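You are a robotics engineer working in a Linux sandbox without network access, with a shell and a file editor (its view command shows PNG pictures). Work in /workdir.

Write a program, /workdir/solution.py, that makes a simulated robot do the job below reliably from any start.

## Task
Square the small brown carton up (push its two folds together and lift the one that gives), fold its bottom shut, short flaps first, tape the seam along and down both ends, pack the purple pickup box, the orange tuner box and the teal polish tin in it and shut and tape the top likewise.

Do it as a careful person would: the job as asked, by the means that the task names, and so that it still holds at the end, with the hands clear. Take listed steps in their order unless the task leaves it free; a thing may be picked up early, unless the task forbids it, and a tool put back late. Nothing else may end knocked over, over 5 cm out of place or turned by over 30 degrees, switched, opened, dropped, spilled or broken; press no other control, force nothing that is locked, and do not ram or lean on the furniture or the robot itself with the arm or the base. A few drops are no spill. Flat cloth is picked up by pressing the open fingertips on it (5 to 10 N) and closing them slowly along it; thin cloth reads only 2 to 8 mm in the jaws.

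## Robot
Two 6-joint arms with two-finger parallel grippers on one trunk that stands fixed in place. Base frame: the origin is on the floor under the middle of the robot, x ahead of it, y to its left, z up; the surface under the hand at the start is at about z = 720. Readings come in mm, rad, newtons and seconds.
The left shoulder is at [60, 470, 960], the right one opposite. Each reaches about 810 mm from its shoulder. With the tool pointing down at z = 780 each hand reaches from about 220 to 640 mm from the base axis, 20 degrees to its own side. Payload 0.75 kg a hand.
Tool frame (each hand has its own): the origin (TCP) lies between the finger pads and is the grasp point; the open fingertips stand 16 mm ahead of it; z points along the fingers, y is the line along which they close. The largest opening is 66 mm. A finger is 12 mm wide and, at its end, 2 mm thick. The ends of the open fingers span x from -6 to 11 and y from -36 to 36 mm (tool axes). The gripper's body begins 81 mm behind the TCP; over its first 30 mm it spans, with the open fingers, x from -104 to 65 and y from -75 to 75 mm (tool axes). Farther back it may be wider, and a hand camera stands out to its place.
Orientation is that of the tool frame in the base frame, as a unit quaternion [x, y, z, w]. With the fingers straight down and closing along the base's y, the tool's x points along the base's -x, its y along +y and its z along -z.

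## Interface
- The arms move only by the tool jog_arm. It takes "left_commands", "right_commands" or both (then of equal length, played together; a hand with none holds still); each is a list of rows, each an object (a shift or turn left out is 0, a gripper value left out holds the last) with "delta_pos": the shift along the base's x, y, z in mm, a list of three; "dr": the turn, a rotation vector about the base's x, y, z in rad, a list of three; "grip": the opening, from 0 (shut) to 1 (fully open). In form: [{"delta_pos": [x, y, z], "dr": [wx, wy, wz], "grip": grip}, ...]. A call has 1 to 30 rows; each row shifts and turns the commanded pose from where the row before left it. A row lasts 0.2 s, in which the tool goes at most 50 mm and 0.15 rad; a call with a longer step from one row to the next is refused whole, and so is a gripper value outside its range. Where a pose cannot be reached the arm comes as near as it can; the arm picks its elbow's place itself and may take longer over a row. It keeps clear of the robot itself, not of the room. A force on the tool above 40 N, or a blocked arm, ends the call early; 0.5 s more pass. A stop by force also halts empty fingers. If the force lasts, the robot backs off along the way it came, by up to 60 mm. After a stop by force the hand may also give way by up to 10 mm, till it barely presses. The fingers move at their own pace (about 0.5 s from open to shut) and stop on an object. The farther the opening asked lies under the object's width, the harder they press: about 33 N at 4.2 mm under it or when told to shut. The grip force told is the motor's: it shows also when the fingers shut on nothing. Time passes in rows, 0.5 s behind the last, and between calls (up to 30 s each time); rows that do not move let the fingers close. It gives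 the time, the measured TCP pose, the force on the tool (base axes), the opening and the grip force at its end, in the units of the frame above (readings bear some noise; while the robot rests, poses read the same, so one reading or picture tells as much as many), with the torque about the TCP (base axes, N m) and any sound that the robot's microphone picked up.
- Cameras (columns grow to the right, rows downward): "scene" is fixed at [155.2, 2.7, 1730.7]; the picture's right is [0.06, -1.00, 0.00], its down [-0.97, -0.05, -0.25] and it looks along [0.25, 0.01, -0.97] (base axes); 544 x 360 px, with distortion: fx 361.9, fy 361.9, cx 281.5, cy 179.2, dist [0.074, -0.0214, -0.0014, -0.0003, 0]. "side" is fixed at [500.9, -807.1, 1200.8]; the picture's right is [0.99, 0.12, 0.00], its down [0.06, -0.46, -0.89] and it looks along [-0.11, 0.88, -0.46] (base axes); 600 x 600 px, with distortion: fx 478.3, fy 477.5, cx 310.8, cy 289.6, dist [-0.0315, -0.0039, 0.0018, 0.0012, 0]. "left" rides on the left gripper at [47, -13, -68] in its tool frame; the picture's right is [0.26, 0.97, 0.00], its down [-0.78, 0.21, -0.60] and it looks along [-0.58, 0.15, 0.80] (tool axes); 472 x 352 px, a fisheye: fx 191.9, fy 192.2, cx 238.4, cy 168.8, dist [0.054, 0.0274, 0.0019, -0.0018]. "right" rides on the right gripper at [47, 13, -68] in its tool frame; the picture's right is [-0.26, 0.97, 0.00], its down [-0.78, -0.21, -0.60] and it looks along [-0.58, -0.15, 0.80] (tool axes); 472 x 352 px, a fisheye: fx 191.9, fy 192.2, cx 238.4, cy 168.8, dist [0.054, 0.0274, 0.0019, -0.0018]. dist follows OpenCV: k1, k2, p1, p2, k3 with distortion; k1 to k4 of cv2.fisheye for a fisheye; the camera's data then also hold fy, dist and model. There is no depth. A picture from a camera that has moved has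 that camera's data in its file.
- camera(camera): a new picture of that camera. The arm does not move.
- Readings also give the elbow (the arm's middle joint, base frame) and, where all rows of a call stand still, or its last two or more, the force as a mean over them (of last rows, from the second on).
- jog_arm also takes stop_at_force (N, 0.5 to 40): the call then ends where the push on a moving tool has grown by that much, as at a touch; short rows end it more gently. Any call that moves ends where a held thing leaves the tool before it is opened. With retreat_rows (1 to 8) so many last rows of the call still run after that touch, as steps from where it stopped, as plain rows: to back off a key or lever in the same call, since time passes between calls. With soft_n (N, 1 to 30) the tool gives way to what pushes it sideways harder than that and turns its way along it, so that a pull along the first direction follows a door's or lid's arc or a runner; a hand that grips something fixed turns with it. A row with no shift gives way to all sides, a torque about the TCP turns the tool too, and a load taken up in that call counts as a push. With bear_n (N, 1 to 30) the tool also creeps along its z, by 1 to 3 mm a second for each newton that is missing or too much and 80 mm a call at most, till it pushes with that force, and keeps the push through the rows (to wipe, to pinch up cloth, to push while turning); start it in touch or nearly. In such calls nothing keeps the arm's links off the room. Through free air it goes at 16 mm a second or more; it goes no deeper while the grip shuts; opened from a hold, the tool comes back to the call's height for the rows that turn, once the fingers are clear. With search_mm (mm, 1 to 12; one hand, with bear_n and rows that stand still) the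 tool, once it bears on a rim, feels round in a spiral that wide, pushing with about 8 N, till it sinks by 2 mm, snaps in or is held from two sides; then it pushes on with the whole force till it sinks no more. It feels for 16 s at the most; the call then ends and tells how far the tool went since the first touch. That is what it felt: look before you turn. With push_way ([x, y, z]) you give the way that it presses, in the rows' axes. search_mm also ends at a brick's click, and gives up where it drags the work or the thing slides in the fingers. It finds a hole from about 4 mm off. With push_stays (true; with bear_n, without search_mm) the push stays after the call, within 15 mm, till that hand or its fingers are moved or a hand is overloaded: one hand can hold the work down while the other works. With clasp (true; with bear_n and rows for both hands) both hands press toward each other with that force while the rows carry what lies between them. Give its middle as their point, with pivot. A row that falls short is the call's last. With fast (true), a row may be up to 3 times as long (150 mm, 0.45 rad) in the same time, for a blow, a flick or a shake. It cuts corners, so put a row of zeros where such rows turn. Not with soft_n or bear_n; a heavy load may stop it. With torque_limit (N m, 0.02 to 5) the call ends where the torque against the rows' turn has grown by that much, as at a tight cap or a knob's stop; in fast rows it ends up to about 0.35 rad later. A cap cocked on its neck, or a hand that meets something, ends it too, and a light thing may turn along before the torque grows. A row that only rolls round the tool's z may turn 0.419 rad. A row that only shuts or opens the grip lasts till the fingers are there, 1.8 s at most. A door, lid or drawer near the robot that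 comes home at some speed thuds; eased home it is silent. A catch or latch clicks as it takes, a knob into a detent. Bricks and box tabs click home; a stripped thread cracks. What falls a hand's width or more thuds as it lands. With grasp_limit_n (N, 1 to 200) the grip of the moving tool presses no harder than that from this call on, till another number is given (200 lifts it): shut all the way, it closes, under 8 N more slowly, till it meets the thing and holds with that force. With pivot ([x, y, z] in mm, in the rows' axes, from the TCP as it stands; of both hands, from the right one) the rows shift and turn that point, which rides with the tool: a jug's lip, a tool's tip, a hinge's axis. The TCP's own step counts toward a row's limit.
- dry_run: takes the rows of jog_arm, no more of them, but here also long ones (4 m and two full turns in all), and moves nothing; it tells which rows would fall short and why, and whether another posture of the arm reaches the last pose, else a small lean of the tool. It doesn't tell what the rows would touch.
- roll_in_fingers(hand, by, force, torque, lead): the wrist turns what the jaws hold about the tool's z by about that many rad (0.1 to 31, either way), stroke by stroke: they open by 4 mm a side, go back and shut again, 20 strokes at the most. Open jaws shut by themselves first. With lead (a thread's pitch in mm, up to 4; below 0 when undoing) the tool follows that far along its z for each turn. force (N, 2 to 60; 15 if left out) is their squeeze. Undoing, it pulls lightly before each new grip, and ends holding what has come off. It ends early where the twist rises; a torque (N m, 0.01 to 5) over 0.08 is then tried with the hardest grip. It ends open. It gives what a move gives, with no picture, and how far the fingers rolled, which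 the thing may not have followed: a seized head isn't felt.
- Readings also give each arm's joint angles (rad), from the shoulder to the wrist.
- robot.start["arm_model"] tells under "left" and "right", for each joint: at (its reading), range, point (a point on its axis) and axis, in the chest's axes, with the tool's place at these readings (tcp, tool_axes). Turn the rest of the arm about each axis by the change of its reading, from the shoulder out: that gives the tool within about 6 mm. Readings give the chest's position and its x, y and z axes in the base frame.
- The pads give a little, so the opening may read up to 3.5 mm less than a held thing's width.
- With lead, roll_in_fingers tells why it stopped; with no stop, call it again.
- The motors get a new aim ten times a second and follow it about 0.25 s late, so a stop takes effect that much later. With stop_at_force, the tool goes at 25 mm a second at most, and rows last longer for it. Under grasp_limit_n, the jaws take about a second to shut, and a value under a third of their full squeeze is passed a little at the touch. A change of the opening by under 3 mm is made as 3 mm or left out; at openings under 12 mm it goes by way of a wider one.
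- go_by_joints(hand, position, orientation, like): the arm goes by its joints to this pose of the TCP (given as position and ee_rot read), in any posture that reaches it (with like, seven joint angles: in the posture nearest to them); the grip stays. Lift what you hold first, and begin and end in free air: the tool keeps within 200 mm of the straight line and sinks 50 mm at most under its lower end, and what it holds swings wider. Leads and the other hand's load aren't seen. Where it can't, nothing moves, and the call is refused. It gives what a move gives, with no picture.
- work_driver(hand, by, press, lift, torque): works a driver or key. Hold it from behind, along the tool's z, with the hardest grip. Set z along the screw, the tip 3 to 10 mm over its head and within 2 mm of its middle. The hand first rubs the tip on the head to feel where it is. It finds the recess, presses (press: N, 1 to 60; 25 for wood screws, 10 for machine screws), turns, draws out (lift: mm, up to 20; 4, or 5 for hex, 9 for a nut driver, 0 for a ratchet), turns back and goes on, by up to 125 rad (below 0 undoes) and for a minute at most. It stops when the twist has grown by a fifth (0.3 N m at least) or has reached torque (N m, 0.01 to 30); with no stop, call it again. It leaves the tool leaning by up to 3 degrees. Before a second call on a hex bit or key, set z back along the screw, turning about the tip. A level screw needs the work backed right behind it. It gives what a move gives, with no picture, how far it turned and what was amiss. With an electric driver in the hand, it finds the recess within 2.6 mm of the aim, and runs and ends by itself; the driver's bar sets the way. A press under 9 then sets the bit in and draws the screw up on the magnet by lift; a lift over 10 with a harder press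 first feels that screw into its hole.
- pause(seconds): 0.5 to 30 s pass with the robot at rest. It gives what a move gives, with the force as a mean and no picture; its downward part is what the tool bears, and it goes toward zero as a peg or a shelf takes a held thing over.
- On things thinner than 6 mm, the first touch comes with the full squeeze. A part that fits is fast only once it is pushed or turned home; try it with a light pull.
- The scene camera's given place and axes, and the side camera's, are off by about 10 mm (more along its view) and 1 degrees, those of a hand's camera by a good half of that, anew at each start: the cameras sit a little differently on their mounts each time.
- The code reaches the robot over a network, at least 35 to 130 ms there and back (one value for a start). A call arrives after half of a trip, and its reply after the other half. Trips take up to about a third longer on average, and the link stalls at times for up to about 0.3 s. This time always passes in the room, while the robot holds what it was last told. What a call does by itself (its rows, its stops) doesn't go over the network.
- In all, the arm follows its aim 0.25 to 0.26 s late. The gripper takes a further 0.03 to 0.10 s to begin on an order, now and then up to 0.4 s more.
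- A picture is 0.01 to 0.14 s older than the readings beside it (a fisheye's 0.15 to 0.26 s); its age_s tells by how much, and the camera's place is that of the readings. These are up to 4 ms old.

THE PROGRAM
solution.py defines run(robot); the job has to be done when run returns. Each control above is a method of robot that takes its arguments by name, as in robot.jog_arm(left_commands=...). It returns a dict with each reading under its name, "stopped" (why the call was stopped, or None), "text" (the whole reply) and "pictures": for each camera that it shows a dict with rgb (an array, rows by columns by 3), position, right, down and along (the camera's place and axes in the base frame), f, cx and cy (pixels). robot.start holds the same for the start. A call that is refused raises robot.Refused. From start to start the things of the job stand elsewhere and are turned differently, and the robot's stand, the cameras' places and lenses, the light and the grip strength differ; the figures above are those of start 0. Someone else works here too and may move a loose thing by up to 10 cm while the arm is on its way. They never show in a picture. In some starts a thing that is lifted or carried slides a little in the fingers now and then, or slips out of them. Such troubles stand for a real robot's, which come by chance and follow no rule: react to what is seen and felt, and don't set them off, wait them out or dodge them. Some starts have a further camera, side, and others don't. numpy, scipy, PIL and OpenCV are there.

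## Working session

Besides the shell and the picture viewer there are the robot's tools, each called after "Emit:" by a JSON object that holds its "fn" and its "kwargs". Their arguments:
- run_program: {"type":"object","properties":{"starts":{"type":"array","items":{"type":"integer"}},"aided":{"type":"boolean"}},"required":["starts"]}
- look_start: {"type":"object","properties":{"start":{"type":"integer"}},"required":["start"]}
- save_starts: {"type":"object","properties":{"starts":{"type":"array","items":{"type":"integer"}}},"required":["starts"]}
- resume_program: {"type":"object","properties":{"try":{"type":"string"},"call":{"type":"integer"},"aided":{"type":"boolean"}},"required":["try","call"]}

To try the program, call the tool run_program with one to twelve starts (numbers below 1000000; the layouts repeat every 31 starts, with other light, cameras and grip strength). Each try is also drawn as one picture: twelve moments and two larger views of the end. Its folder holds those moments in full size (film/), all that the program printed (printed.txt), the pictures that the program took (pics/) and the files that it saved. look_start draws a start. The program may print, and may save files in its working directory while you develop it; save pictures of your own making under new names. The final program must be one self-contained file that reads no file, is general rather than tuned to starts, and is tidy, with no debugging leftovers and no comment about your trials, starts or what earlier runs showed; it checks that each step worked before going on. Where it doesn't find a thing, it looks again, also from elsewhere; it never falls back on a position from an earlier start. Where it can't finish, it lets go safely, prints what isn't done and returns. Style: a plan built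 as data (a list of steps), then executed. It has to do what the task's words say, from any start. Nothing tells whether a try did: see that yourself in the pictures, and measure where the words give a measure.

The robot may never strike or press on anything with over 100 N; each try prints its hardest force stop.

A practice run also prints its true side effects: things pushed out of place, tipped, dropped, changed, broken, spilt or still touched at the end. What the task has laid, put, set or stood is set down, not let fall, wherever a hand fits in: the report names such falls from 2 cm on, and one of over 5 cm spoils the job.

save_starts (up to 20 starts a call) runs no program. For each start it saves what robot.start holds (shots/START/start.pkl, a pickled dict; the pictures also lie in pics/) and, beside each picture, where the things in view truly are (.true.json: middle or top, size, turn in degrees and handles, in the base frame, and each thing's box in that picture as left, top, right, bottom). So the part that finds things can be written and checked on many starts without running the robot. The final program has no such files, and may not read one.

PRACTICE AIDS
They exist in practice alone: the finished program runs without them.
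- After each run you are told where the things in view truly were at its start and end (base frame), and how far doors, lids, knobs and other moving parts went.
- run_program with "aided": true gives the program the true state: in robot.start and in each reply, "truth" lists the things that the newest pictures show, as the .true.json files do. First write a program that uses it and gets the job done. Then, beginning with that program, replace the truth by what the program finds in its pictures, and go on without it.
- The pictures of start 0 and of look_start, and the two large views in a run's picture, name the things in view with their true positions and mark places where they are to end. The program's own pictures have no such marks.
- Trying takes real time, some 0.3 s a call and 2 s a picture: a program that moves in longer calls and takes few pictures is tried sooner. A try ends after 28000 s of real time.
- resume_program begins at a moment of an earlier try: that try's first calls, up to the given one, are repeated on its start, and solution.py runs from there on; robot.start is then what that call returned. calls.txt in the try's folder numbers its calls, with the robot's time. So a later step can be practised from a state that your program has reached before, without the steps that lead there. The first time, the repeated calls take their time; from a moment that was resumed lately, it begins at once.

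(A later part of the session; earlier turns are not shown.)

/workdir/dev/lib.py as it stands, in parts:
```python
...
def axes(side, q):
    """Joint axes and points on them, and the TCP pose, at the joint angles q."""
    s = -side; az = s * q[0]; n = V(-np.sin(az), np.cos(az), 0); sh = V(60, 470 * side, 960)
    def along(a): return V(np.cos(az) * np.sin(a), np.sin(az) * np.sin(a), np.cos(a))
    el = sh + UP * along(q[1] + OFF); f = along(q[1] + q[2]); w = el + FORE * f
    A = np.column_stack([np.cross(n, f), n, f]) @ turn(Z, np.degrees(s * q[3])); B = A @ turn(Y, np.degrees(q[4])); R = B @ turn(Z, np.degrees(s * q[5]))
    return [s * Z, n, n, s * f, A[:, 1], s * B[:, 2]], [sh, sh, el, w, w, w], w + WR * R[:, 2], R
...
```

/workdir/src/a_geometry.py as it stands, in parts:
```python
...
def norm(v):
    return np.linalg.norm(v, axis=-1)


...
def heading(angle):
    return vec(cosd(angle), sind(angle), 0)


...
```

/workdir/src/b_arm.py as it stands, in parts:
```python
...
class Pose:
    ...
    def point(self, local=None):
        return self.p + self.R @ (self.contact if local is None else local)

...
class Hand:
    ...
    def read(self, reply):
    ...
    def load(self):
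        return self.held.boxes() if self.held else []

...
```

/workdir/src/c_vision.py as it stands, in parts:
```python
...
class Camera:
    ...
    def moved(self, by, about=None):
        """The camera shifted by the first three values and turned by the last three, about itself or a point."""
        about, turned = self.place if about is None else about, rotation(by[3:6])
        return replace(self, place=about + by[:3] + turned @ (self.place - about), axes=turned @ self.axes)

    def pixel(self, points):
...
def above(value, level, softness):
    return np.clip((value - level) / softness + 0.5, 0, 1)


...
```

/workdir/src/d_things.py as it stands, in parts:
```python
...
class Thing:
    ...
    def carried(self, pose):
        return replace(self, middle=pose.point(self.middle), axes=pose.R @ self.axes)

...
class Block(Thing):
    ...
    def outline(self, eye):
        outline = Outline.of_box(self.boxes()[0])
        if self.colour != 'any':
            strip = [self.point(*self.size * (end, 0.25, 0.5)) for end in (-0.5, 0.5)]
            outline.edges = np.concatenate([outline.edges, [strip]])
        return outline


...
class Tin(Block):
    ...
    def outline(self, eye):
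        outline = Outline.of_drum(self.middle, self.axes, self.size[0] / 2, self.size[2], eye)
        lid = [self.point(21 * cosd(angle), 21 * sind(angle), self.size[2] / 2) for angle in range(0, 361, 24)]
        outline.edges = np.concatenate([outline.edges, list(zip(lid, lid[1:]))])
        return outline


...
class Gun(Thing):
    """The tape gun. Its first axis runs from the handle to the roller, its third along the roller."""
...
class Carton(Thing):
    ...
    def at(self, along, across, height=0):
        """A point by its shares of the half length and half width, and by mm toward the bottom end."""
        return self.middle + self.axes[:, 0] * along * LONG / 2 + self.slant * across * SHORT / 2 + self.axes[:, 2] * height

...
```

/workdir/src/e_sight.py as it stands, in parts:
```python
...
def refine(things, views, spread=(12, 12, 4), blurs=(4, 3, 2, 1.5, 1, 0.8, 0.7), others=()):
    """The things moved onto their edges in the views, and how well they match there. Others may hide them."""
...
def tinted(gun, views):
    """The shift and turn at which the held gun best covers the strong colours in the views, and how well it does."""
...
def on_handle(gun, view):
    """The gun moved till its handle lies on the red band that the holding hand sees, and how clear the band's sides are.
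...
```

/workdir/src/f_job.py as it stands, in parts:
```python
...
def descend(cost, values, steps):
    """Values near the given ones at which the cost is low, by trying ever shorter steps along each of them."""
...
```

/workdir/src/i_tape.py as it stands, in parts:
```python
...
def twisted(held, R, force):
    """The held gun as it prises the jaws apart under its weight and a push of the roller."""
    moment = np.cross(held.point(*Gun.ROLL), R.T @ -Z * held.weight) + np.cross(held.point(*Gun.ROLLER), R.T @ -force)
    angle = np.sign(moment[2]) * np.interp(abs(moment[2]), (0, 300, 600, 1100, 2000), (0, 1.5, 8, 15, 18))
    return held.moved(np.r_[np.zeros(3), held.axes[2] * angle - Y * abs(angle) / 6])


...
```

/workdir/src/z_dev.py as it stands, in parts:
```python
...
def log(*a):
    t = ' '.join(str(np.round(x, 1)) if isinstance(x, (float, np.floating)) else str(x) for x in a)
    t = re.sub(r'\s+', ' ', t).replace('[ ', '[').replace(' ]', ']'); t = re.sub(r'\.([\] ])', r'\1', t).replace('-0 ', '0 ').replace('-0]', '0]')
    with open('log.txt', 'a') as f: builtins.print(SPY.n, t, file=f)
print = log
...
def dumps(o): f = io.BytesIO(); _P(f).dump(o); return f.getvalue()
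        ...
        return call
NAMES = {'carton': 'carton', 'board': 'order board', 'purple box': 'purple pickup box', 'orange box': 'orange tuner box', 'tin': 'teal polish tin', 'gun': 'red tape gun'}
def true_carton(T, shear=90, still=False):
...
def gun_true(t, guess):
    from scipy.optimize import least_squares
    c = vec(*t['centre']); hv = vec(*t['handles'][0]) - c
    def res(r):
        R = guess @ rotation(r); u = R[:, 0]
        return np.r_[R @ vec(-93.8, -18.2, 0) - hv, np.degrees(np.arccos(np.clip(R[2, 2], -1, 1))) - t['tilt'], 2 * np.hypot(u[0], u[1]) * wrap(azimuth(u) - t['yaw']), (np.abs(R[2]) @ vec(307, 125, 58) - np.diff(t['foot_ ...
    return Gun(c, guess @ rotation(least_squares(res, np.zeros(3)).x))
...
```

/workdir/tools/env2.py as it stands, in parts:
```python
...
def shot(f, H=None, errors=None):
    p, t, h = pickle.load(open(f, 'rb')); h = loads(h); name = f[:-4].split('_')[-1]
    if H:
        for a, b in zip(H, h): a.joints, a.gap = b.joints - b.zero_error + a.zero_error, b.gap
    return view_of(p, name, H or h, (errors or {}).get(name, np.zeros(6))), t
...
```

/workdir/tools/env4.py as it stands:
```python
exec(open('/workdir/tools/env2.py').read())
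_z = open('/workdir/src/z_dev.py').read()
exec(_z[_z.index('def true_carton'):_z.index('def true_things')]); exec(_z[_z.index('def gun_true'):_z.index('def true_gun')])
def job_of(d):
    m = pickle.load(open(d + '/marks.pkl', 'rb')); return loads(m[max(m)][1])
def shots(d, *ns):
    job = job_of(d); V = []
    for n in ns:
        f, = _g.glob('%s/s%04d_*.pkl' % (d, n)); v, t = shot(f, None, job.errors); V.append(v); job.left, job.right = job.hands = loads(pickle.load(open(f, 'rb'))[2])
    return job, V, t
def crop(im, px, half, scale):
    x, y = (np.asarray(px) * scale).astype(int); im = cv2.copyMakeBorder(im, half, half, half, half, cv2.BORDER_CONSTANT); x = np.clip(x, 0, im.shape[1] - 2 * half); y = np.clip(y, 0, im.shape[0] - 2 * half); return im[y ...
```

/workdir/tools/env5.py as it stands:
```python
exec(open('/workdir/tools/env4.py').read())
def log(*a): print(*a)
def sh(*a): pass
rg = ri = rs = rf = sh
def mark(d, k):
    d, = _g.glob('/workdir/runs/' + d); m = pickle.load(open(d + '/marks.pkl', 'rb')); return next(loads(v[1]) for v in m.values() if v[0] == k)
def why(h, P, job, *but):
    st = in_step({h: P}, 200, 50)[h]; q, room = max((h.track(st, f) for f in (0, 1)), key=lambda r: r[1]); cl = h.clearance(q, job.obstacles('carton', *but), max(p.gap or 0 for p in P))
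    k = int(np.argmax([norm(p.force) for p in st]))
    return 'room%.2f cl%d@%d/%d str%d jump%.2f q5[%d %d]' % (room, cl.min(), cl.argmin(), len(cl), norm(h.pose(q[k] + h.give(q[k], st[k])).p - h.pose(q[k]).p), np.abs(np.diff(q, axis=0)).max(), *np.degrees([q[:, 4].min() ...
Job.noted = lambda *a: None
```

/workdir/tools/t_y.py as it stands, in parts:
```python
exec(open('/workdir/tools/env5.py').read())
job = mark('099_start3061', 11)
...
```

```bash
cd /workdir && awk '$1>=886&&$1<=930' runs/104_start3079/log.txt | grep -v heard | cut -c1-125; echo; awk '$1>=1042&&$1<=1060' runs/104_start3079/log.txt | grep -v heard | cut -c1-125; echo; awk '$1>=1168&&$1<=1181' runs/104_start3079/log.txt | grep -v heard | cut -c1-125; grep -h "gauge" runs/104_start3079/log.txt
```

```text
889  look carton m0.49 n196 err [-1 -2 0] th0 [0 0 0 0] C[391 -145 772] d-52 th87 B[0 0 90 0]
892  look gun m0.86 n0 roller err [1 0 1] [0 0 1]
895 (-140 -56 -15 0 0 -3) R[-142 -3 -54] L-17 t1 y2 in [11 -2 1] [1 -1 -1] e[-1 1 0] f[1 -3 -3] o22 C[391 -145] d-52 
896 (-120 -56 -15 4 0 -1) R[-121 4 -58] L-17 t0 y4 in [13 -3 1] [-2 -1 5] e[0 0 -1] f[-7 3 -5] o23 C[391 -145] d-52 
897 (-120 -56 -15 8 0 2) R[-119 -3 -59] L-17 t0 y-2 in [14 -3 2] [-12 -5 13] e[8 2 2] f[-7 0 -3] o26 C[391 -145] d-52 
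898 (-120 -4 -15 8 0 6) R[-118 -1 -10] L-16 t1 y-3 in [14 -2 2] [-13 -6 13] e[12 4 1] f[-6 2 -8] o27 C[391 -145] d-52 
899 (-120 -4 -14 0 0 0) R[-129 23 -13] L-14 t-6 y2 in [18 -1 4] [0 5 1] e[-2 3 -1] f[-2 2 -6] o22 C[391 -145] d-52 
900 (-135 24 -14) R[-143 22 13] L-14 t-6 y3 in [18 -2 4] [0 5 1] e[-2 2 -3] f[-1 1 -6] o22 C[391 -145] d-52 
902  look gun m2.55 n0 roller err [-6 3 1] [0 1 1]
905 (-85 24 -6 0 0 2) R[-82 -3 19] L-8 t2 y-3 in [17 -1 3] [-3 5 1] e[2 -1 1] f[-1 4 -4] o22 C[391 -145] d-52 
906 (-85 11 -6 0 6 3) R[-83 -6 12] L-8 t3 y-3 in [17 -1 3] [-2 3 -1] e[-1 2 4] f[-2 0 8] o22 C[391 -145] d-52 
907 (-60 11 0 1 8 5) R[-52 -8 13] L-3 t5 y1 in [16 -1 3] [1 2 -1] e[3 -1 3] f[-2 3 7] o22 C[391 -145] d-52 
908 (-12 11 0 1 8 5) R[-7 -8 12] L-3 t5 y1 in [16 -1 1] [1 2 -1] e[0 -1 3] f[-1 2 6] o22 C[391 -145] d-52 
909 (-12 11 0 0 8 4) R[-7 -9 12] L-3 t5 y1 in [16 -1 1] [1 1 -1] e[1 -1 4] f[0 2 5] o22 C[391 -145] d-52 
917 held (-55, 60, 0) l e[1 3 -2] f[2 -3 21] o1 C[391 -145 772] d-52 th87 B[0 0 90 0]
918 (40 11 10 1 8 2) R[43 -12 12] L8 t7 y3 in [14 -1 1] [1 -1 0] e[-2 3 3] f[-2 -2 6] o22 C[391 -145] d-52 
919 (70 11 28 2 8 2) R[74 -12 12] L26 t5 y6 in [13 -1 -1] [2 -1 3] e[3 1 2] f[-3 -1 6] o22 C[391 -145] d-52 
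920 (88 11 45 1 7 3) R[82 -13 11] L46 t3 y8 in [12 0 -2] [2 -1 5] e[-1 -3 -3] f[-3 -3 2] o23 C[391 -145] d-52 
921 (108 11 53 1 7 4) R[107 -18 9] L53 t3 y9 in [12 -1 -2] [1 -3 7] e[3 -4 -6] f[-3 -3 1] o23 C[391 -145] d-52 
922 (120 13 53 0 1 5) R[127 -27 8] L50 t8 y10 in [12 0 -2] [1 -6 -2] e[-1 1 -3] f[-5 -4 -4] o22 C[391 -145] d-52 
923 (144 8 53 0 0 2) R[146 -28 8] L52 t8 y9 in [12 1 -2] [0 -6 -2] e[-2 2 0] f[-5 -5 -4] o22 C[391 -145] d-52 
925  look gun m1.00 n0 roller err [12 13 -24] [1 5 1]
928 (144 -16 53 0 0 -1) R[143 -34 -22] L53 t8 y9 in [12 1 -2] [1 -5 -2] e[-5 -2 -5] f[7 4 -6] o22 C[391 -145] d-52 
929 (116 -16 54 0 0 1) R[122 -35 -24] L53 t8 y9 in [12 1 -2] [1 -6 -2] e[1 -2 -7] f[8 3 -5] o22 C[391 -145] d-52 
930 (120 -16 54 -3 0 3) R[122 -30 -18] L53 t9 y8 in [13 2 -3] [3 -7 -7] e[-2 1 -2] f[0 -3 -4] o24 C[391 -145] d-52 

1044 held (-55, 60, 0) l e[1 4 -3] f[1 -1 21] o0 C[391 -145 772] d-52 th87 B[0 0 90 0]
1045 (40 11 10 1 8 2) R[37 -9 13] L8 t6 y3 in [16 0 0] [3 0 0] e[-5 3 3] f[-2 -1 6] o22 C[391 -145] d-52 
1046 (70 11 28 2 8 2) R[73 -19 12] L26 t7 y4 in [14 0 -1] [-1 -3 3] e[1 0 1] f[-3 -2 6] o22 C[391 -145] d-52 
1047 (88 11 45 1 7 3) R[86 -23 11] L45 t7 y6 in [13 0 -2] [-1 -4 4] e[-1 -2 -4] f[-4 -3 3] o23 C[391 -145] d-52 
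1048 (108 11 53 1 7 4) R[145 -31 -23] L41 t4 y12 in [13 0 -3] [2 -7 -2] e[15 -8 -21] f[-3 -3 -5] o22 C[391 -145] d-52 
1049 (120 13 53 0 1 5) R[124 -30 8] L50 t7 y10 in [14 1 -3] [2 -7 -2] e[-2 1 -3] f[-5 -3 -4] o22 C[391 -145] d-52 
1050 (144 8 53 0 0 2) R[147 -32 5] L51 t8 y9 in [14 1 -3] [1 -7 -3] e[-2 1 -1] f[-5 -3 -4] o22 C[391 -145] d-52 
1052  look gun m1.02 n0 roller err [12 14 -26] [1 5 1]
1054 (144 -16 53 0 0 -1) R[149 -35 -17] L51 t8 y8 in [14 1 -2] [1 -7 -2] e[1 2 0] f[-4 -3 -4] o22 C[391 -145] d-52 
1055 (116 -16 54 0 0 1) R[120 -34 -21] L53 t8 y8 in [14 1 -2] [0 -6 -2] e[2 -1 -6] f[4 3 -6] o22 C[391 -145] d-52 
1056 (120 -16 54 -3 0 3) R[122 -31 -15] L53 t9 y8 in [15 2 -2] [3 -8 -7] e[0 3 1] f[1 -2 -4] o24 C[391 -145] d-52 
1057 (120 -16 54 -4 0 3) R[123 -35 -18] L52 t10 y8 in [15 2 -3] [3 -9 -9] e[-3 2 0] f[5 1 -4] o24 C[391 -145] d-52 
1058 (120 -16 54 -8 0 7) R[123 -42 -20] L51 t8 y16 in [15 1 -2] [12 -14 -15] e[-12 3 3] f[6 -1 -3] o27 C[391 -145] d-52 
1059 (120 -35 54 -8 1 11) R[123 -42 -40] L51 t8 y17 in [15 1 -2] [13 -15 -15] e[-15 0 3] f[5 -1 -2] o27 C[391 -145] d-52 
1060 (120 -62 48 -8 1 13) R[125 -41 -63] L47 t10 y15 in [14 1 -2] [13 -15 -16] e[-13 -1 4] f[11 3 -3] o27 C[391 -145] d-52 

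1171 held (-45, 48, 0) l e[-1 5 -3] f[2 -2 20] o0 C[391 -145 772] d-52 th87 B[0 0 90 0]
1172 (40 11 10 1 8 2) R[35 -5 12] L9 t4 y-1 in [11 0 -2] [-1 5 0] e[-5 2 2] f[-2 -1 7] o22 C[391 -145] d-52 
1173 (70 11 28 2 8 2) R[67 -5 11] L28 t2 y4 in [11 1 -3] [1 5 3] e[1 -2 -1] f[-4 -3 5] o22 C[391 -145] d-52 
1174 (88 11 45 1 7 3) R[79 -4 11] L46 t1 y4 in [11 2 -4] [1 5 5] e[0 -4 -5] f[-4 -3 2] o22 C[391 -145] d-52 
1175 (108 11 53 1 7 4) R[99 -4 10] L53 t0 y4 in [11 2 -4] [1 4 5] e[-1 -3 -6] f[-4 -4 2] o23 C[391 -145] d-52 
1176 (120 13 53 0 1 5) R[109 2 15] L53 t2 y2 in [12 4 -4] [1 6 0] e[-3 1 -1] f[-5 -4 -3] o22 C[391 -145] d-52 
1177 (144 8 53 0 0 2) R[132 3 11] L54 t1 y2 in [12 3 -4] [2 6 0] e[-4 4 0] f[-4 -5 -4] o22 C[391 -145] d-52 
1179  look gun m0.09 n0 roller err [459 204 -489] [-1 -67 -30]
1181 (144 -16 53 0 0 -1) R[136 -4 -12] L54 t2 y1 in [13 4 -5] [1 6 0] e[1 0 0] f[-5 -3 -4] o22 C[391 -145] d-52 
56  gauge [-5.3 7.6 0] c[0 0 0] b[-2 1 0] p[-1 2 1] o[-2 0 1] t[-1 0 0] g[-1 2 1]
```

```bash
cd /workdir && cat > /tmp/q.py <<'E'
import glob, re, numpy as np
rows = []
for d in sorted(glob.glob('/workdir/runs/09[4-9]*') + glob.glob('/workdir/runs/10[24]*')):
    try: L = open(d + '/log.txt').read().split('\n')
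    except Exception: continue
    for i, l in enumerate(L):
        if '(144 8 53 0 0 2) R[' in l and 'look gun' in L[i + 1]:
            R = np.array(re.search(r'R\[(.*?)\]', l)[1].split(), float); m = float(re.search(r' m(\S+)', L[i + 1])[1]); e = np.array(re.search(r'err \[(.*?)\]', L[i + 1])[1].split(), float)
            nxt = next((x for x in L[i + 2:i + 30] if '(120 -35 54' in x or 'TROUBLE' in x), '')
            R2 = re.search(r'R\[(.*?)\]', nxt)
            rows.append((d[14:], L[i + 1].split()[0], R[1], m, np.linalg.norm(e), float(R2[1].split()[1]) if R2 else np.nan))
a = np.array([r[2:] for r in rows]); print(len(a), 'aside at corner', np.percentile(a[:, 0], [0, 2, 10, 50, 90, 98, 100]), 'on end', np.nanpercentile(a[:, 3], [0, 2, 10, 50, 90, 98, 100]))
for lo, hi in ((0, .5), (.5, 1), (1, 1.5), (1.5, 2), (2, 9)):
    k = (a[:, 1] >= lo) & (a[:, 1] < hi); print(lo, hi, k.sum(), 'err', np.percentile(a[k, 2], [10, 50, 90, 100]).round() if k.any() else '')
for r in rows:
    if abs(r[2]) > 16 or abs(r[5]) > 16: print(r[0], r[1], np.round(r[2:], 1))
E
python3 /tmp/q.py; python3 - <<'E'
import pickle, cv2, numpy as np, glob
ims = []
for d, n in (('104_start3079', 902), ('104_start3079', 925), ('104_start3079', 1179), ('104_start3074', 372), ('102_start3088', 887), ('102_start3088', 864)):
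    ims.append(pickle.load(open('/workdir/runs/%s/s%04d_right.pkl' % (d, n), 'rb'))[0]['rgb'])
cv2.imwrite('/workdir/view/m.png', np.vstack([np.hstack(ims[:3]), np.hstack(ims[3:])])[..., ::-1])
E
```

```text
154 aside at corner [-67.   -22.94  -9.    -1.     5.     7.94  12.  ] on end [-77.   -36.34 -11.7   -4.     4.     7.    11.  ]
0 0.5 71 err [ 590.  897. 1399. 2315.]
0.5 1 5 err [ 6. 11. 17. 19.]
1 1.5 62 err [  2.   5.  13. 286.]
1.5 2 16 err [3. 4. 7. 9.]
2 9 0 err 
095_start128 494 [-20.    0.8  19.  -26. ]
095_start139 387 [-67.    1.   27.4 -77. ]
099_start3049 390 [-2.2000e+01  1.0000e-01  1.7223e+03 -2.0000e+01]
102_start3071 472 [-2.3000e+01  1.0000e-01  1.0737e+03 -3.7000e+01]
104_start3079 925 [-28.    1.   29.8 -47. ]
104_start3079 1052 [-32.    1.   31.9 -42. ]
```

View /workdir/view/m.png

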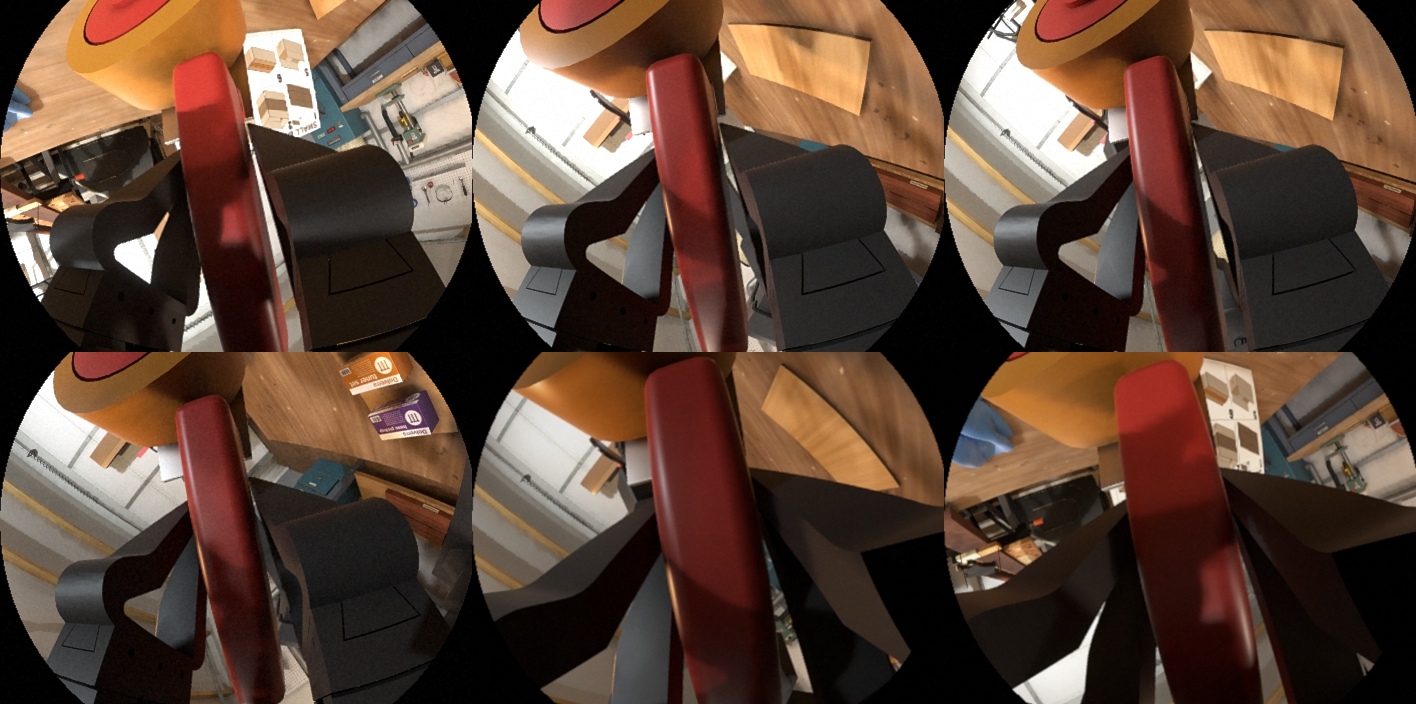

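```bash
cd /workdir && sed -n '/^class Gun/,/^def /p' src/d_things.py; cat > /tmp/fg.py <<'E'
exec(open('/workdir/tools/env5.py').read())
import re
data = []
for d in sorted(_g.glob('/workdir/runs/09[4-9]*') + _g.glob('/workdir/runs/10[24]*')):
    try: L = open(d + '/log.txt').read().split('\n'); job = job_of(d)
    except Exception: continue
    if not hasattr(job, 'shift0'): continue
    for i, l in enumerate(L):
        if ('(144 8 53 0 0 2) R[' in l or '(-135 24 -14) R[' in l) and 'look gun' in L[i + 1]:
            n = int(L[i + 1].split()[0]); f = '%s/s%04d_right.pkl' % (d, n)
            if not _g.glob(f): continue
            v, t = shot(f, None, job.errors); h = v.hand
            before = twisted(h.held, h.at.R, np.zeros(3)).carried(h.at)
            g = gun_true(t['red tape gun'], before.axes); g = replace(g, middle=g.middle + job.shift0)
            data.append((d[14:], n, 2 if '144' in l[:12] else 1, f, before, g))
open('/tmp/fg.pkl', 'wb').write(dumps(data)); print(len(data))
E
OMP_NUM_THREADS=1 python3 /tmp/fg.py
```

```text
class Gun(Thing):
    """The tape gun. Its first axis runs from the handle to the roller, its third along the roller."""
    size, weight = vec(307, 125, 58), 4.5
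    ROLL, HANDLE, ROLLER, GRIP = vec(38.4, 8.4, 0), vec(-84, -18, 0), vec(142.5, -51, 0), vec(-46, -18, -4)
    FACE, BREADTH = (-22, -18, 13), 21.2
    SIDE_PLATE = np.array([(-38, -30, -27), (-38, 25, -27), (66, 25, -27), (150, -42, -27), (142, -55, -27)])
    RESTING = [(np.eye(3), 29), (turn(X, 180), 28), (turn(Y, -22) @ turn(X, -90), 49), (turn(Y, -7) @ turn(X, 90), 45)]

    def moved(self, by):
        """Six values shift it and turn it about the grip, in its own axes."""
        if len(by) == 3:
            return super().moved(by)
        axes = self.axes @ rotation(by[3:])
        return Gun(self.point(*self.GRIP + by[:3]) - axes @ self.GRIP, axes)

    def swivelled(self, angle):
        turned = self.moved([0, 0, angle])
        return turned.moved([*(self.point(*self.ROLL) - turned.point(*self.ROLL))[:2], 0])

    def red_handle(self, views):
        """How many of a dozen points on the handle show red in the views, less those that show another colour."""
        points = np.array([self.point(*self.HANDLE + (along, 0, 10)) for along in range(-55, 56, 10)])
        pixels = [view.camera.pixel(points) for view in views]
        return sum((sample(view.colours['red'], at) * 2 - 1) @ sample(view.usable, at) for view, at in zip(views, pixels))

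    def rivals(self, views):
        best = max(sorted(range(-180, 180, 2), key=abs), key=lambda angle: self.swivelled(angle).red_handle(views))
        return [self.swivelled(best + angle) for angle in (0, 4, -4)]

    def boxes(self):
        return [Box(self.point(*middle), self.axes, vec(*size)) for middle, size in (
            (self.HANDLE, (140, 24, 36)), (self.ROLL, (110, 110, 58)), ((125, -40, 0), (60, 46, 58)))]

    def bodies(self):
        """The corners of the convex parts that are strongly coloured: handle, roll, and the roller with the tape to it."""
        rims = np.array([heading(angle) + Z * side for angle, side in product(range(0, 360, 20), (-1, 1))])
        parts = (self.HANDLE + CORNERS * (63, 9, 15), self.ROLL + rims * (53, 53, 22.5),
                 np.concatenate([self.ROLLER + rims * (11, 11, 22.5), self.ROLL + rims[:2] * (0, 0, 22.5)]))
        return [self.middle + part @ self.axes.T for part in parts]

    def paint(self):
        return [('red', disc(*self.ROLL[:2], 36)), ('red', slab(*self.HANDLE[:2], 130, 26))]

    def outline(self, eye):
        hub = Outline.of_drum(self.point(*self.ROLL + 23.5 * Z), self.axes, 36.6, 0, eye)
        return (Outline.of_drum(self.point(*self.ROLL), self.axes, 54, 47, eye) + Outline(hub.edges[:16], hub.faces[:0])
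                + Outline.of_drum(self.point(*self.ROLLER), self.axes, 12, 49, eye)
                + Outline.of_rounded(Box(self.point(*self.HANDLE), self.axes, vec(127, 19, 30)), eye))


@dataclass
class Carton(Thing):
    """Its axes run along the front wall, from front to back and to the bottom end. Shear is the angle at its folds.

    Bends holds how far the flaps are folded in: by end (top, bottom) and by wall (front, right, back, left)."""
    shear: float
    bends: np.ndarray
    tape: bool = False

    @property
    def slant(self):
        return self.axes @ vec(cosd(self.shear), sind(self.shear), 0)

    @property
    def upper_end(self):
        return BOTTOM if self.axes[2, 2] > 0 else TOP

    @property
    def upper_bends(self):
        return self.bends[self.upper_end]

    @property
    def lying(self):
        return self.axes[2, 1] > 0.7

    @property
    def flat(self):
        return self.shear < 10

    @property
    def spread(self):
        return Thing.spread + (() if self.flat else (6,) if self.lying else (5, 8, 8, 8, 8))

    def moved(self, by):
        """Five further values change the shear and the bends of the upper flaps. A lying front wall stays put."""
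        carton = super().moved(by)
        if len(by) > 3:
            fold, carton.shear, carton.bends = carton.at(-1, -1), self.shear + by[3], self.bends.copy()
            carton.bends[self.upper_end, :len(by) - 4] += by[4:]
            if self.lying:
                carton.middle = carton.middle + fold - carton.at(-1, -1)
        return carton

    def at(self, along, across, height=0):
        """A point by its shares of the half length and half width, and by mm toward the bottom end."""
        return self.middle + self.axes[:, 0] * along * LONG / 2 + self.slant * across * SHORT / 2 + self.axes[:, 2] * height

    def faces(self):
        """The four walls, then the flaps of the top and the bottom; the first side of a flap is its hinge."""
        corners, down = [self.at(*c) for c in ((-1, -1), (1, -1), (1, 1), (-1, 1))], self.axes[:, 2]
        walls, flaps = [], {-1: [], 1: []}
        for k in range(4):
            along = unit(corners[(k + 1) % 4] - corners[k])
            out = np.cross(along, down)
            a, b = corners[k] + (out - along) * CARD / 2, corners[(k + 1) % 4] + (out + along) * CARD / 2
            half = down * (SHORT_HINGE if k % 2 else LONG_HINGE)
            walls.append([a - half, b - half, b + half, a + half])
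            for end, bend in zip((-1, 1), self.bends[:, k]):
                leaf = FLAP * (down * end * cosd(bend) - out * sind(bend))
                c, d = a + along * 4 + half * end, b - along * 4 + half * end
                flaps[end].append([c, d, d + leaf, c + leaf])
        return np.array(walls + flaps[-1] + flaps[1])

    def hinge(self, wall, end=None):
        """The middle of a flap's hinge, at the upper end unless another is named, and the way out through its wall."""
        faces = self.faces()
        a, b, _, c = faces[wall]
        return faces[4 + 4 * (self.upper_end if end is None else end) + wall, :2].mean(0), unit(np.cross(b - a, c - a))

    def sheared(self, shear):
        return self.moved([0, 0, 0, shear - self.shear])

    def bent(self, *bends):
        return replace(self.moved([0, 0, 0, 0, *(bends - self.upper_bends)]), tape=False)

    def sealed(self):
        return replace(self.bent(90, 90, 90, 90), tape=True)

    def rivals(self, views):
        """Folded long flaps may be taped down or may have sprung up, which looks much alike from above."""
        folded = not self.lying and self.upper_bends[[FRONT, BACK]].max() > 42
        return [self, self.sealed(), self.bent(52, 87, 52, 87)] if folded else [self]

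    def hull(self):
        corners = (self.faces().reshape(-1, 3) - self.middle) @ self.axes
        return Box(self.point(*(corners.max(0) + corners.min(0)) / 2), self.axes, np.ptp(corners, axis=0) + CARD)

    def boxes(self):
        def panel(face):
            u, v = face[1] - face[0], face[3] - face[0]
            return Box(face.mean(0), unit(np.array([u, v, np.cross(u, v)])).T, vec(norm(u), norm(v), 2 * CARD))

        return [panel(face) for face in self.faces()]

    def paint(self):
        return [('card', slab(0, 0, LONG + SHORT, 2 * (LONG_HINGE + FLAP)))]

    def outline(self, eye):
        faces = self.faces()
        edges = np.stack([faces, np.roll(faces, -1, 1)], 2)
        creased, loose = self.bends.ravel() > 15, np.repeat(self.bends[:, [FRONT, BACK]].min(1) < 82, 4)
        tape = [[self.at(end, side * TAPE / SHORT) + Z * (LONG_HINGE + CARD / 2) for end in (-1, 1)] for side in (-1, 1)]
        return Outline(np.concatenate([edges[:4, 1], edges[4:, 1:][loose].reshape(-1, 2, 3), edges[4:, 0][creased],
                                       np.array(tape)[:2 * self.tape]]), faces)


def flat_carton():Traceback (most recent call last):
  File "/tmp/fg.py", line 16, in <module>
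    open('/tmp/fg.pkl', 'wb').write(dumps(data)); print(len(data))
                                    ^^^^^
NameError: name 'dumps' is not defined
```

```bash
cd /workdir && sed -i "s/data.append((d\[14:\], n, 2 if '144' in l\[:12\] else 1, f, before, g))/data.append((d[14:], n, 2 if '144' in l[:12] else 1, f, (before.middle, before.axes), (g.middle, g.axes)))/; s/open('\/tmp\/fg.pkl', 'wb').write(dumps(data))/pickle.dump(data, open('\/tmp\/fg.pkl', 'wb'))/" /tmp/fg.py && OMP_NUM_THREADS=1 python3 /tmp/fg.py; cat > /tmp/fg2.py <<'E'
exec(open('/workdir/tools/env5.py').read())
data = pickle.load(open('/tmp/fg.pkl', 'rb'))
tiles = []
pick = [x for x in data if (x[0], x[1]) in (('104_start3079', 902), ('104_start3079', 925), ('104_start3079', 1179), ('104_start3074', 372), ('102_start3088', 887), ('102_start3071', 472))]
for d, n, k, f, b, g in pick:
    v, t = shot(f); g = Gun(*g); b = Gun(*b)
    im = cv2.resize((255 * (v.rgb / 255.) ** 0.7).astype(np.uint8), None, fx=1.1, fy=1.1)
    for gun, col in ((g, (0, 255, 0)), (b, (0, 120, 255))):
        o = gun.outline(v.camera.place)
        for e in o.edges:
            P = v.camera.pixel(np.linspace(e[0], e[1], 12))
            for p in P * 1.1:
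                if np.abs(p).max() < 2000: cv2.circle(im, tuple(p.astype(int)), 0, col, -1)
    cv2.putText(im, '%s %d' % (d, n), (5, 380), 0, 0.5, (255, 255, 255)); tiles.append(im)
cv2.imwrite('/workdir/view/m.png', np.vstack([np.hstack(tiles[:3]), np.hstack(tiles[3:])])[..., ::-1])
E
OMP_NUM_THREADS=1 python3 /tmp/fg2.py
```

```text
308
```

View /workdir/view/m.png

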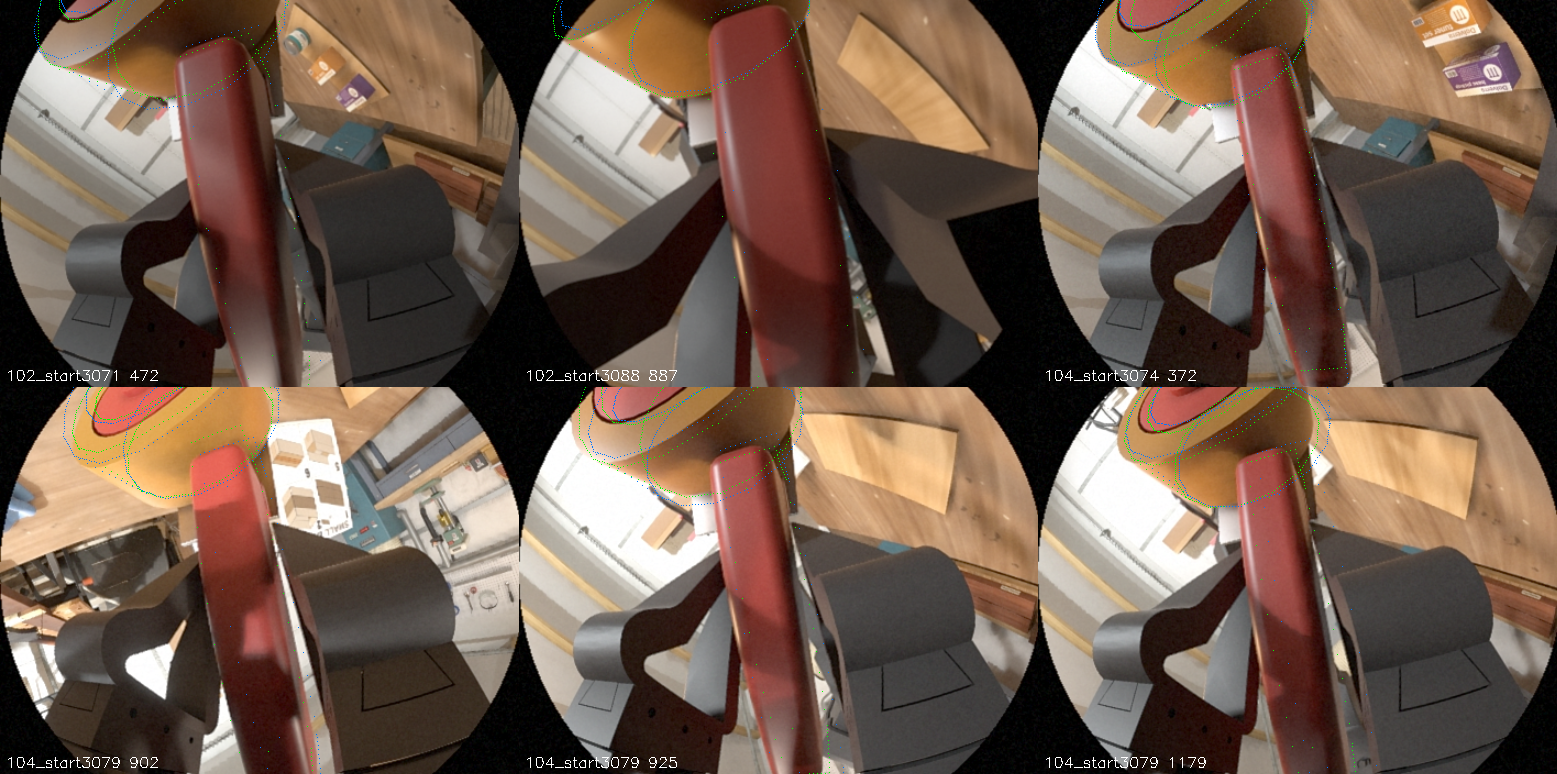

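```bash
cd /workdir && sed -n '/^def fit/,/^def /p' src/c_vision.py; cat > /tmp/fg3.py <<'E'
exec(open('/workdir/tools/env5.py').read())
import sys, time
data = pickle.load(open('/tmp/fg.pkl', 'rb'))[int(sys.argv[1])::2]
res = []
for d, n, k, f, b, g in data:
    v, t = shot(f); g = Gun(*g); b = Gun(*b)
    def err(gun): return (gun.point(*Gun.ROLLER) - g.point(*Gun.ROLLER)) @ g.axes
    gun = b
    for _ in range(3): gun, clear = on_handle(gun, v)
    old = gun if clear > 1.5 and norm(gun.point(*Gun.ROLLER) - b.point(*Gun.ROLLER)) < 45 else b
    fits = [refine([b.moved([s, 0, 0, 0, p, 0])], [v], (6, 2, 3, 2, 7, 2), (6, 4, 3, 2, 1.5, 1)) for p in (0, -7, 7) for s in (0, 6)]
    (new,), r = max(fits, key=lambda f: f[1].score)
    res.append((d, n, k, err(b), err(old), err(new), r.match, r.count, [(err(f[0][0]), f[1].score) for f in fits]))
pickle.dump(res, open('/tmp/fg_res%s.pkl' % sys.argv[1], 'wb'))
E
cat > /tmp/fg4.py <<'E'
import pickle, numpy as np
np.set_printoptions(precision=1, suppress=True, linewidth=200)
R = pickle.load(open('/tmp/fg_res0.pkl', 'rb')) + pickle.load(open('/tmp/fg_res1.pkl', 'rb'))
for k in (1, 2):
    r = [x for x in R if x[2] == k]; print('corner', k, len(r), 'match', np.percentile([x[6] for x in r], [0, 10, 50]).round(2) * 100, 'count', np.percentile([x[7] for x in r], [0, 10, 50]))
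    for i, name in ((3, 'before'), (4, 'old'), (5, 'new')):
        e = np.array([x[i] for x in r]); print('  ', name, 'mean', e.mean(0), 'sd', e.std(0), 'aside', np.percentile(e[:, 2], [0, 2, 10, 50, 90, 98, 100]))
for x in sorted(R, key=lambda x: -abs(x[5][2]))[:6]: print(*x[:3], x[3], x[5], '%.2f' % x[6], x[7])
E
time (OMP_NUM_THREADS=1 python3 /tmp/fg3.py 0 & OMP_NUM_THREADS=1 python3 /tmp/fg3.py 1; wait); python3 /tmp/fg4.py
```

```text
def fit(model, guess, spread, blurs=(4, 3, 2, 1.5, 1, 0.8, 0.7), start=None):
    """Move the model's values, known to within the spread, till its outlines lie on edges.

    The model gives a list of (view, camera, outline) for any values. The blurs, in pixels, narrow round by round."""
    guess, spread = np.array(guess, float), np.array(spread, float)
    values, free = np.array(guess if start is None else start, float), np.flatnonzero(spread)
    for blur in blurs:
        nudged = [model(values + np.eye(len(values))[i] * spread[i] * 0.01) for i in free]
        offsets = np.linspace(-1, 1, 4 * int(2.5 * blur + 1) + 1) * int(2.5 * blur + 1)
        normal, pull, found = np.eye(len(free)), (guess - values)[free] / spread[free], [np.zeros(0)]
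        for k, (view, camera, outline) in enumerate(model(values)):
            which, share, pixels, normals = outline.pieces(view, camera)
            if not len(which):
                continue
            likely = view.edge_strength(pixels, normals, offsets) * np.exp(-0.5 * (offsets / blur) ** 2)
            total = likely.sum(1)
            miss = likely @ offsets / (total + 1e-9)
            slope = np.array([((m[k][1].pixel(m[k][2].points(which, share)) - pixels) * normals).sum(1) * 100
                              for m in nudged]).T
            weight = total / (total + 0.25) / (blur ** 2 + 0.5)
            normal, pull = normal + slope.T @ (slope * weight[:, None]), pull + slope.T @ (weight * miss)
            found.append(np.minimum(total, 1))
        values[free] += np.linalg.solve(normal, pull) * spread[free]
    found, doubt = np.concatenate(found), np.zeros(len(values))
    doubt[free] = np.sqrt(np.diag(np.linalg.inv(normal))) * spread[free]
    score = np.log((found + 0.15) / 0.4).sum() - 0.5 * (((values - guess)[free] / spread[free]) ** 2).sum()
    return Fit(values, found.sum() / max(len(found), 1), len(found), doubt, score)


def slab(a, b, length, width):
corner 1 154 match [26. 36. 45.] count [ 65.   91.  105.5]
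   before mean [-8.4 -4.3 13.6] sd [2.8 3.2 7.8] aside [-22.   -6.8   4.6  14.4  22.4  25.2  30.1]
   old mean [-2.1  2.3  1.8] sd [2.2 2.1 3.1] aside [-9.3 -4.7 -1.8  1.6  5.8  7.8  9.7]
   new mean [-4.5  0.6  7.7] sd [ 3.2  5.  12.8] aside [-31.   -4.4  -1.3   4.1  31.1  42.6  47.3]
corner 2 154 match [28. 46. 58.] count [26.  52.3 64. ]
   before mean [ 0.5  0.  -6.5] sd [2.8 5.4 8.2] aside [-72.5 -26.6 -12.4  -5.2   0.    4.4  10.1]
   old mean [ 0.7  0.2 -6.1] sd [2.9 5.1 8.4] aside [-72.5 -26.6 -12.4  -5.    1.6   4.4  10.1]
   new mean [1.5 2.6 0.7] sd [ 3.4  4.1 13.8] aside [-98.1 -38.3 -10.3   3.4  11.2  16.9  27.3]
095_start139 387 2 [-10.    4.1 -72.5] [-21.8   7.8 -98.1] 0.42 65
094_start116 786 1 [-6.9 -8.2 12.6] [-11.  -11.2  47.3] 0.38 101
099_start3021 846 1 [-11.6  -3.4  22.9] [-10.6  -4.3  44. ] 0.36 113
094_start120 327 1 [-14.5   0.5  19.1] [-13.    0.8  43.4] 0.46 104
095_start141 409 1 [-8.3 -2.8 17.5] [-6.4 -1.3 42.6] 0.42 113
104_start3074 349 1 [-10.9  -7.2  18. ] [-8.2 -4.1 41.9] 0.42 93
real	1m16.952s
user	2m4.595s
sys	0m24.619s
```

```bash
cd /workdir && cat > /tmp/fg3.py <<'E'
exec(open('/workdir/tools/env5.py').read())
import sys, time
data = pickle.load(open('/tmp/fg.pkl', 'rb'))
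data = [x for x in data if x[2] == 2][int(sys.argv[1])::2]
RIMS = np.array([heading(a) for a in range(0, 360, 10)])
def polys(gun, cam):
    roll = np.concatenate([Gun.ROLL + RIMS * 54 + Z * s * 23.5 for s in (-1, 1)]); hub = Gun.ROLL + RIMS * 36.6 + Z * 23.5
    handle = Gun.HANDLE + np.array(list(product((-63, -30, 0, 30, 63), (-10, 10), (-16, 14))))
    return [cv2.convexHull(np.round(cam.pixel(gun.middle + p @ gun.axes.T).clip(-5e3, 5e3) * 16).astype(np.int32)) for p in (roll, hub, handle)]
def region_fit(b, v):
    hue = np.degrees(np.arctan2(v.yellowness, v.redness)); strength = v.redness + v.yellowness
    red = above(v.redness - 1.5 * np.abs(v.yellowness), 0.25, 0.25)
    vivid = above(strength, 0.45, 0.3)
    planes = np.dstack([vivid - 0.5, red - 0.5]) * v.usable[..., None]
    near = np.zeros(hue.shape, np.uint8)
    def cost(by):
        roll, hub, handle = polys(b.moved(by), v.camera); m = np.zeros((2, *hue.shape), np.uint8)
        cv2.fillConvexPoly(m[0], roll, 255, cv2.LINE_AA, 4); cv2.fillConvexPoly(m[1], hub, 255, cv2.LINE_AA, 4); cv2.fillConvexPoly(m[1], handle, 255, cv2.LINE_AA, 4); cv2.fillConvexPoly(m[0], handle, 255, cv2.LINE_AA, 4)
        return -(m[0] * left * planes[..., 0]).sum() / 255 - (m[1] * planes[..., 1]).sum() / 255 + 12 * norm(np.divide(by, (4, 2, 3, 2, 7, 1.5))) ** 2
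    left = (np.indices(hue.shape)[1] < v.camera.pixel(b.point(*Gun.FACE))[0]).astype(np.float32)
    c, by = descend(cost, np.zeros(6), (4, 2, 3, 2, 4, 2))
    return b.moved(by), c
res = []
for d, n, k, f, b, g in data:
    v, t = shot(f); g = Gun(*g); b = Gun(*b)
    def err(gun): return (gun.point(*Gun.ROLLER) - g.point(*Gun.ROLLER)) @ g.axes
    by, share = tinted(b, [v]); old = b.moved([*by[:3], 0, *by[3:]])
    new, c = region_fit(b, v)
    res.append((d, n, k, err(b), err(old), err(new), share, c))
pickle.dump(res, open('/tmp/fg_res%s.pkl' % sys.argv[1], 'wb'))
E
sed -i 's/for k in (1, 2):/for k in (2,):/' /tmp/fg4.py; time (OMP_NUM_THREADS=1 python3 /tmp/fg3.py 0 & OMP_NUM_THREADS=1 python3 /tmp/fg3.py 1; wait); python3 /tmp/fg4.py
```

```text
corner 2 154 match [30. 52. 65.] count [-6861.  -5478.  -4294.9]
   before mean [ 0.5  0.  -6.5] sd [2.8 5.4 8.2] aside [-72.5 -26.6 -12.4  -5.2   0.    4.4  10.1]
   old mean [  7.6  12.7 -71.1] sd [11.2  7.7 30.6] aside [-130.2 -109.5 -102.1  -78.2  -29.2   13.7   35.8]
   new mean [ 1.3  2.8 -6.6] sd [ 3.1  4.  10.2] aside [-108.6  -19.8  -12.4   -5.3    0.4    7.7   10.6]
095_start139 387 2 [-10.    4.1 -72.5] [ -12.6    6.2 -108.6] 0.40 -35.73753969361178
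102_start3071 472 2 [ -1.6   6.7 -26.7] [  6.6  16.9 -35.2] 0.58 -1380.8595194913903
095_start128 494 2 [ -0.2  10.5 -22.4] [  1.8  10.2 -21.1] 0.57 -2890.0600336814414
104_start3079 1052 2 [ -2.9   4.7 -32. ] [  4.6   9.2 -19.9] 0.51 -2435.6059653353527
104_start3079 925 2 [ -2.1   4.6 -31.4] [  4.3   8.1 -19.4] 0.48 -2687.0656821322277
094_start123 352 2 [  1.1  10.  -17.8] [  4.6  12.4 -19.3] 0.65 -3135.4469401041665
real	0m24.935s
user	0m48.916s
sys	0m0.315s
```

```bash
cd /workdir && ls && cat mk.sh final.sh && python3 tools/undef.py | grep -v "unused local\|SPY"; wc -l src/*.py
```

```text
__pycache__
b.sh
bak_src_082
bak_src_083
bak_src_087
bak_src_093
bak_src_094
bak_src_096
bak_src_099
bak_src_100
bak_src_102
build.sh
dev
final.sh
mk.sh
pics
runs
shots
sol_096.py
solution.py
src
src_bak_063
start0
tools
view
#!/bin/bash
cd /workdir; cat src/[a-z]_*.py dev/x.py > solution.py; python3 -m py_compile solution.py
#!/bin/bash
# the clean program: the source without the harness and its log lines
cd /workdir; cat src/[a-y]_*.py | grep -vE '^\s*(sh|rg|ri|rs|rf|log)\(|\.noted(_trouble)?\(|# dev$' > solution.py; python3 -m py_compile solution.py && wc -l solution.py
never used: ['RETRY', 'os', 'run']
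members never used: ['persistent_id', 'persistent_load']
    90 src/a_geometry.py
   388 src/b_arm.py
   256 src/c_vision.py
   278 src/d_things.py
   289 src/e_sight.py
   245 src/f_job.py
   297 src/g_square.py
   234 src/h_flaps.py
   352 src/i_tape.py
   262 src/j_pack.py
   112 src/k_fallen.py
    90 src/y_plan.py
   136 src/z_dev.py
  3029 total
```

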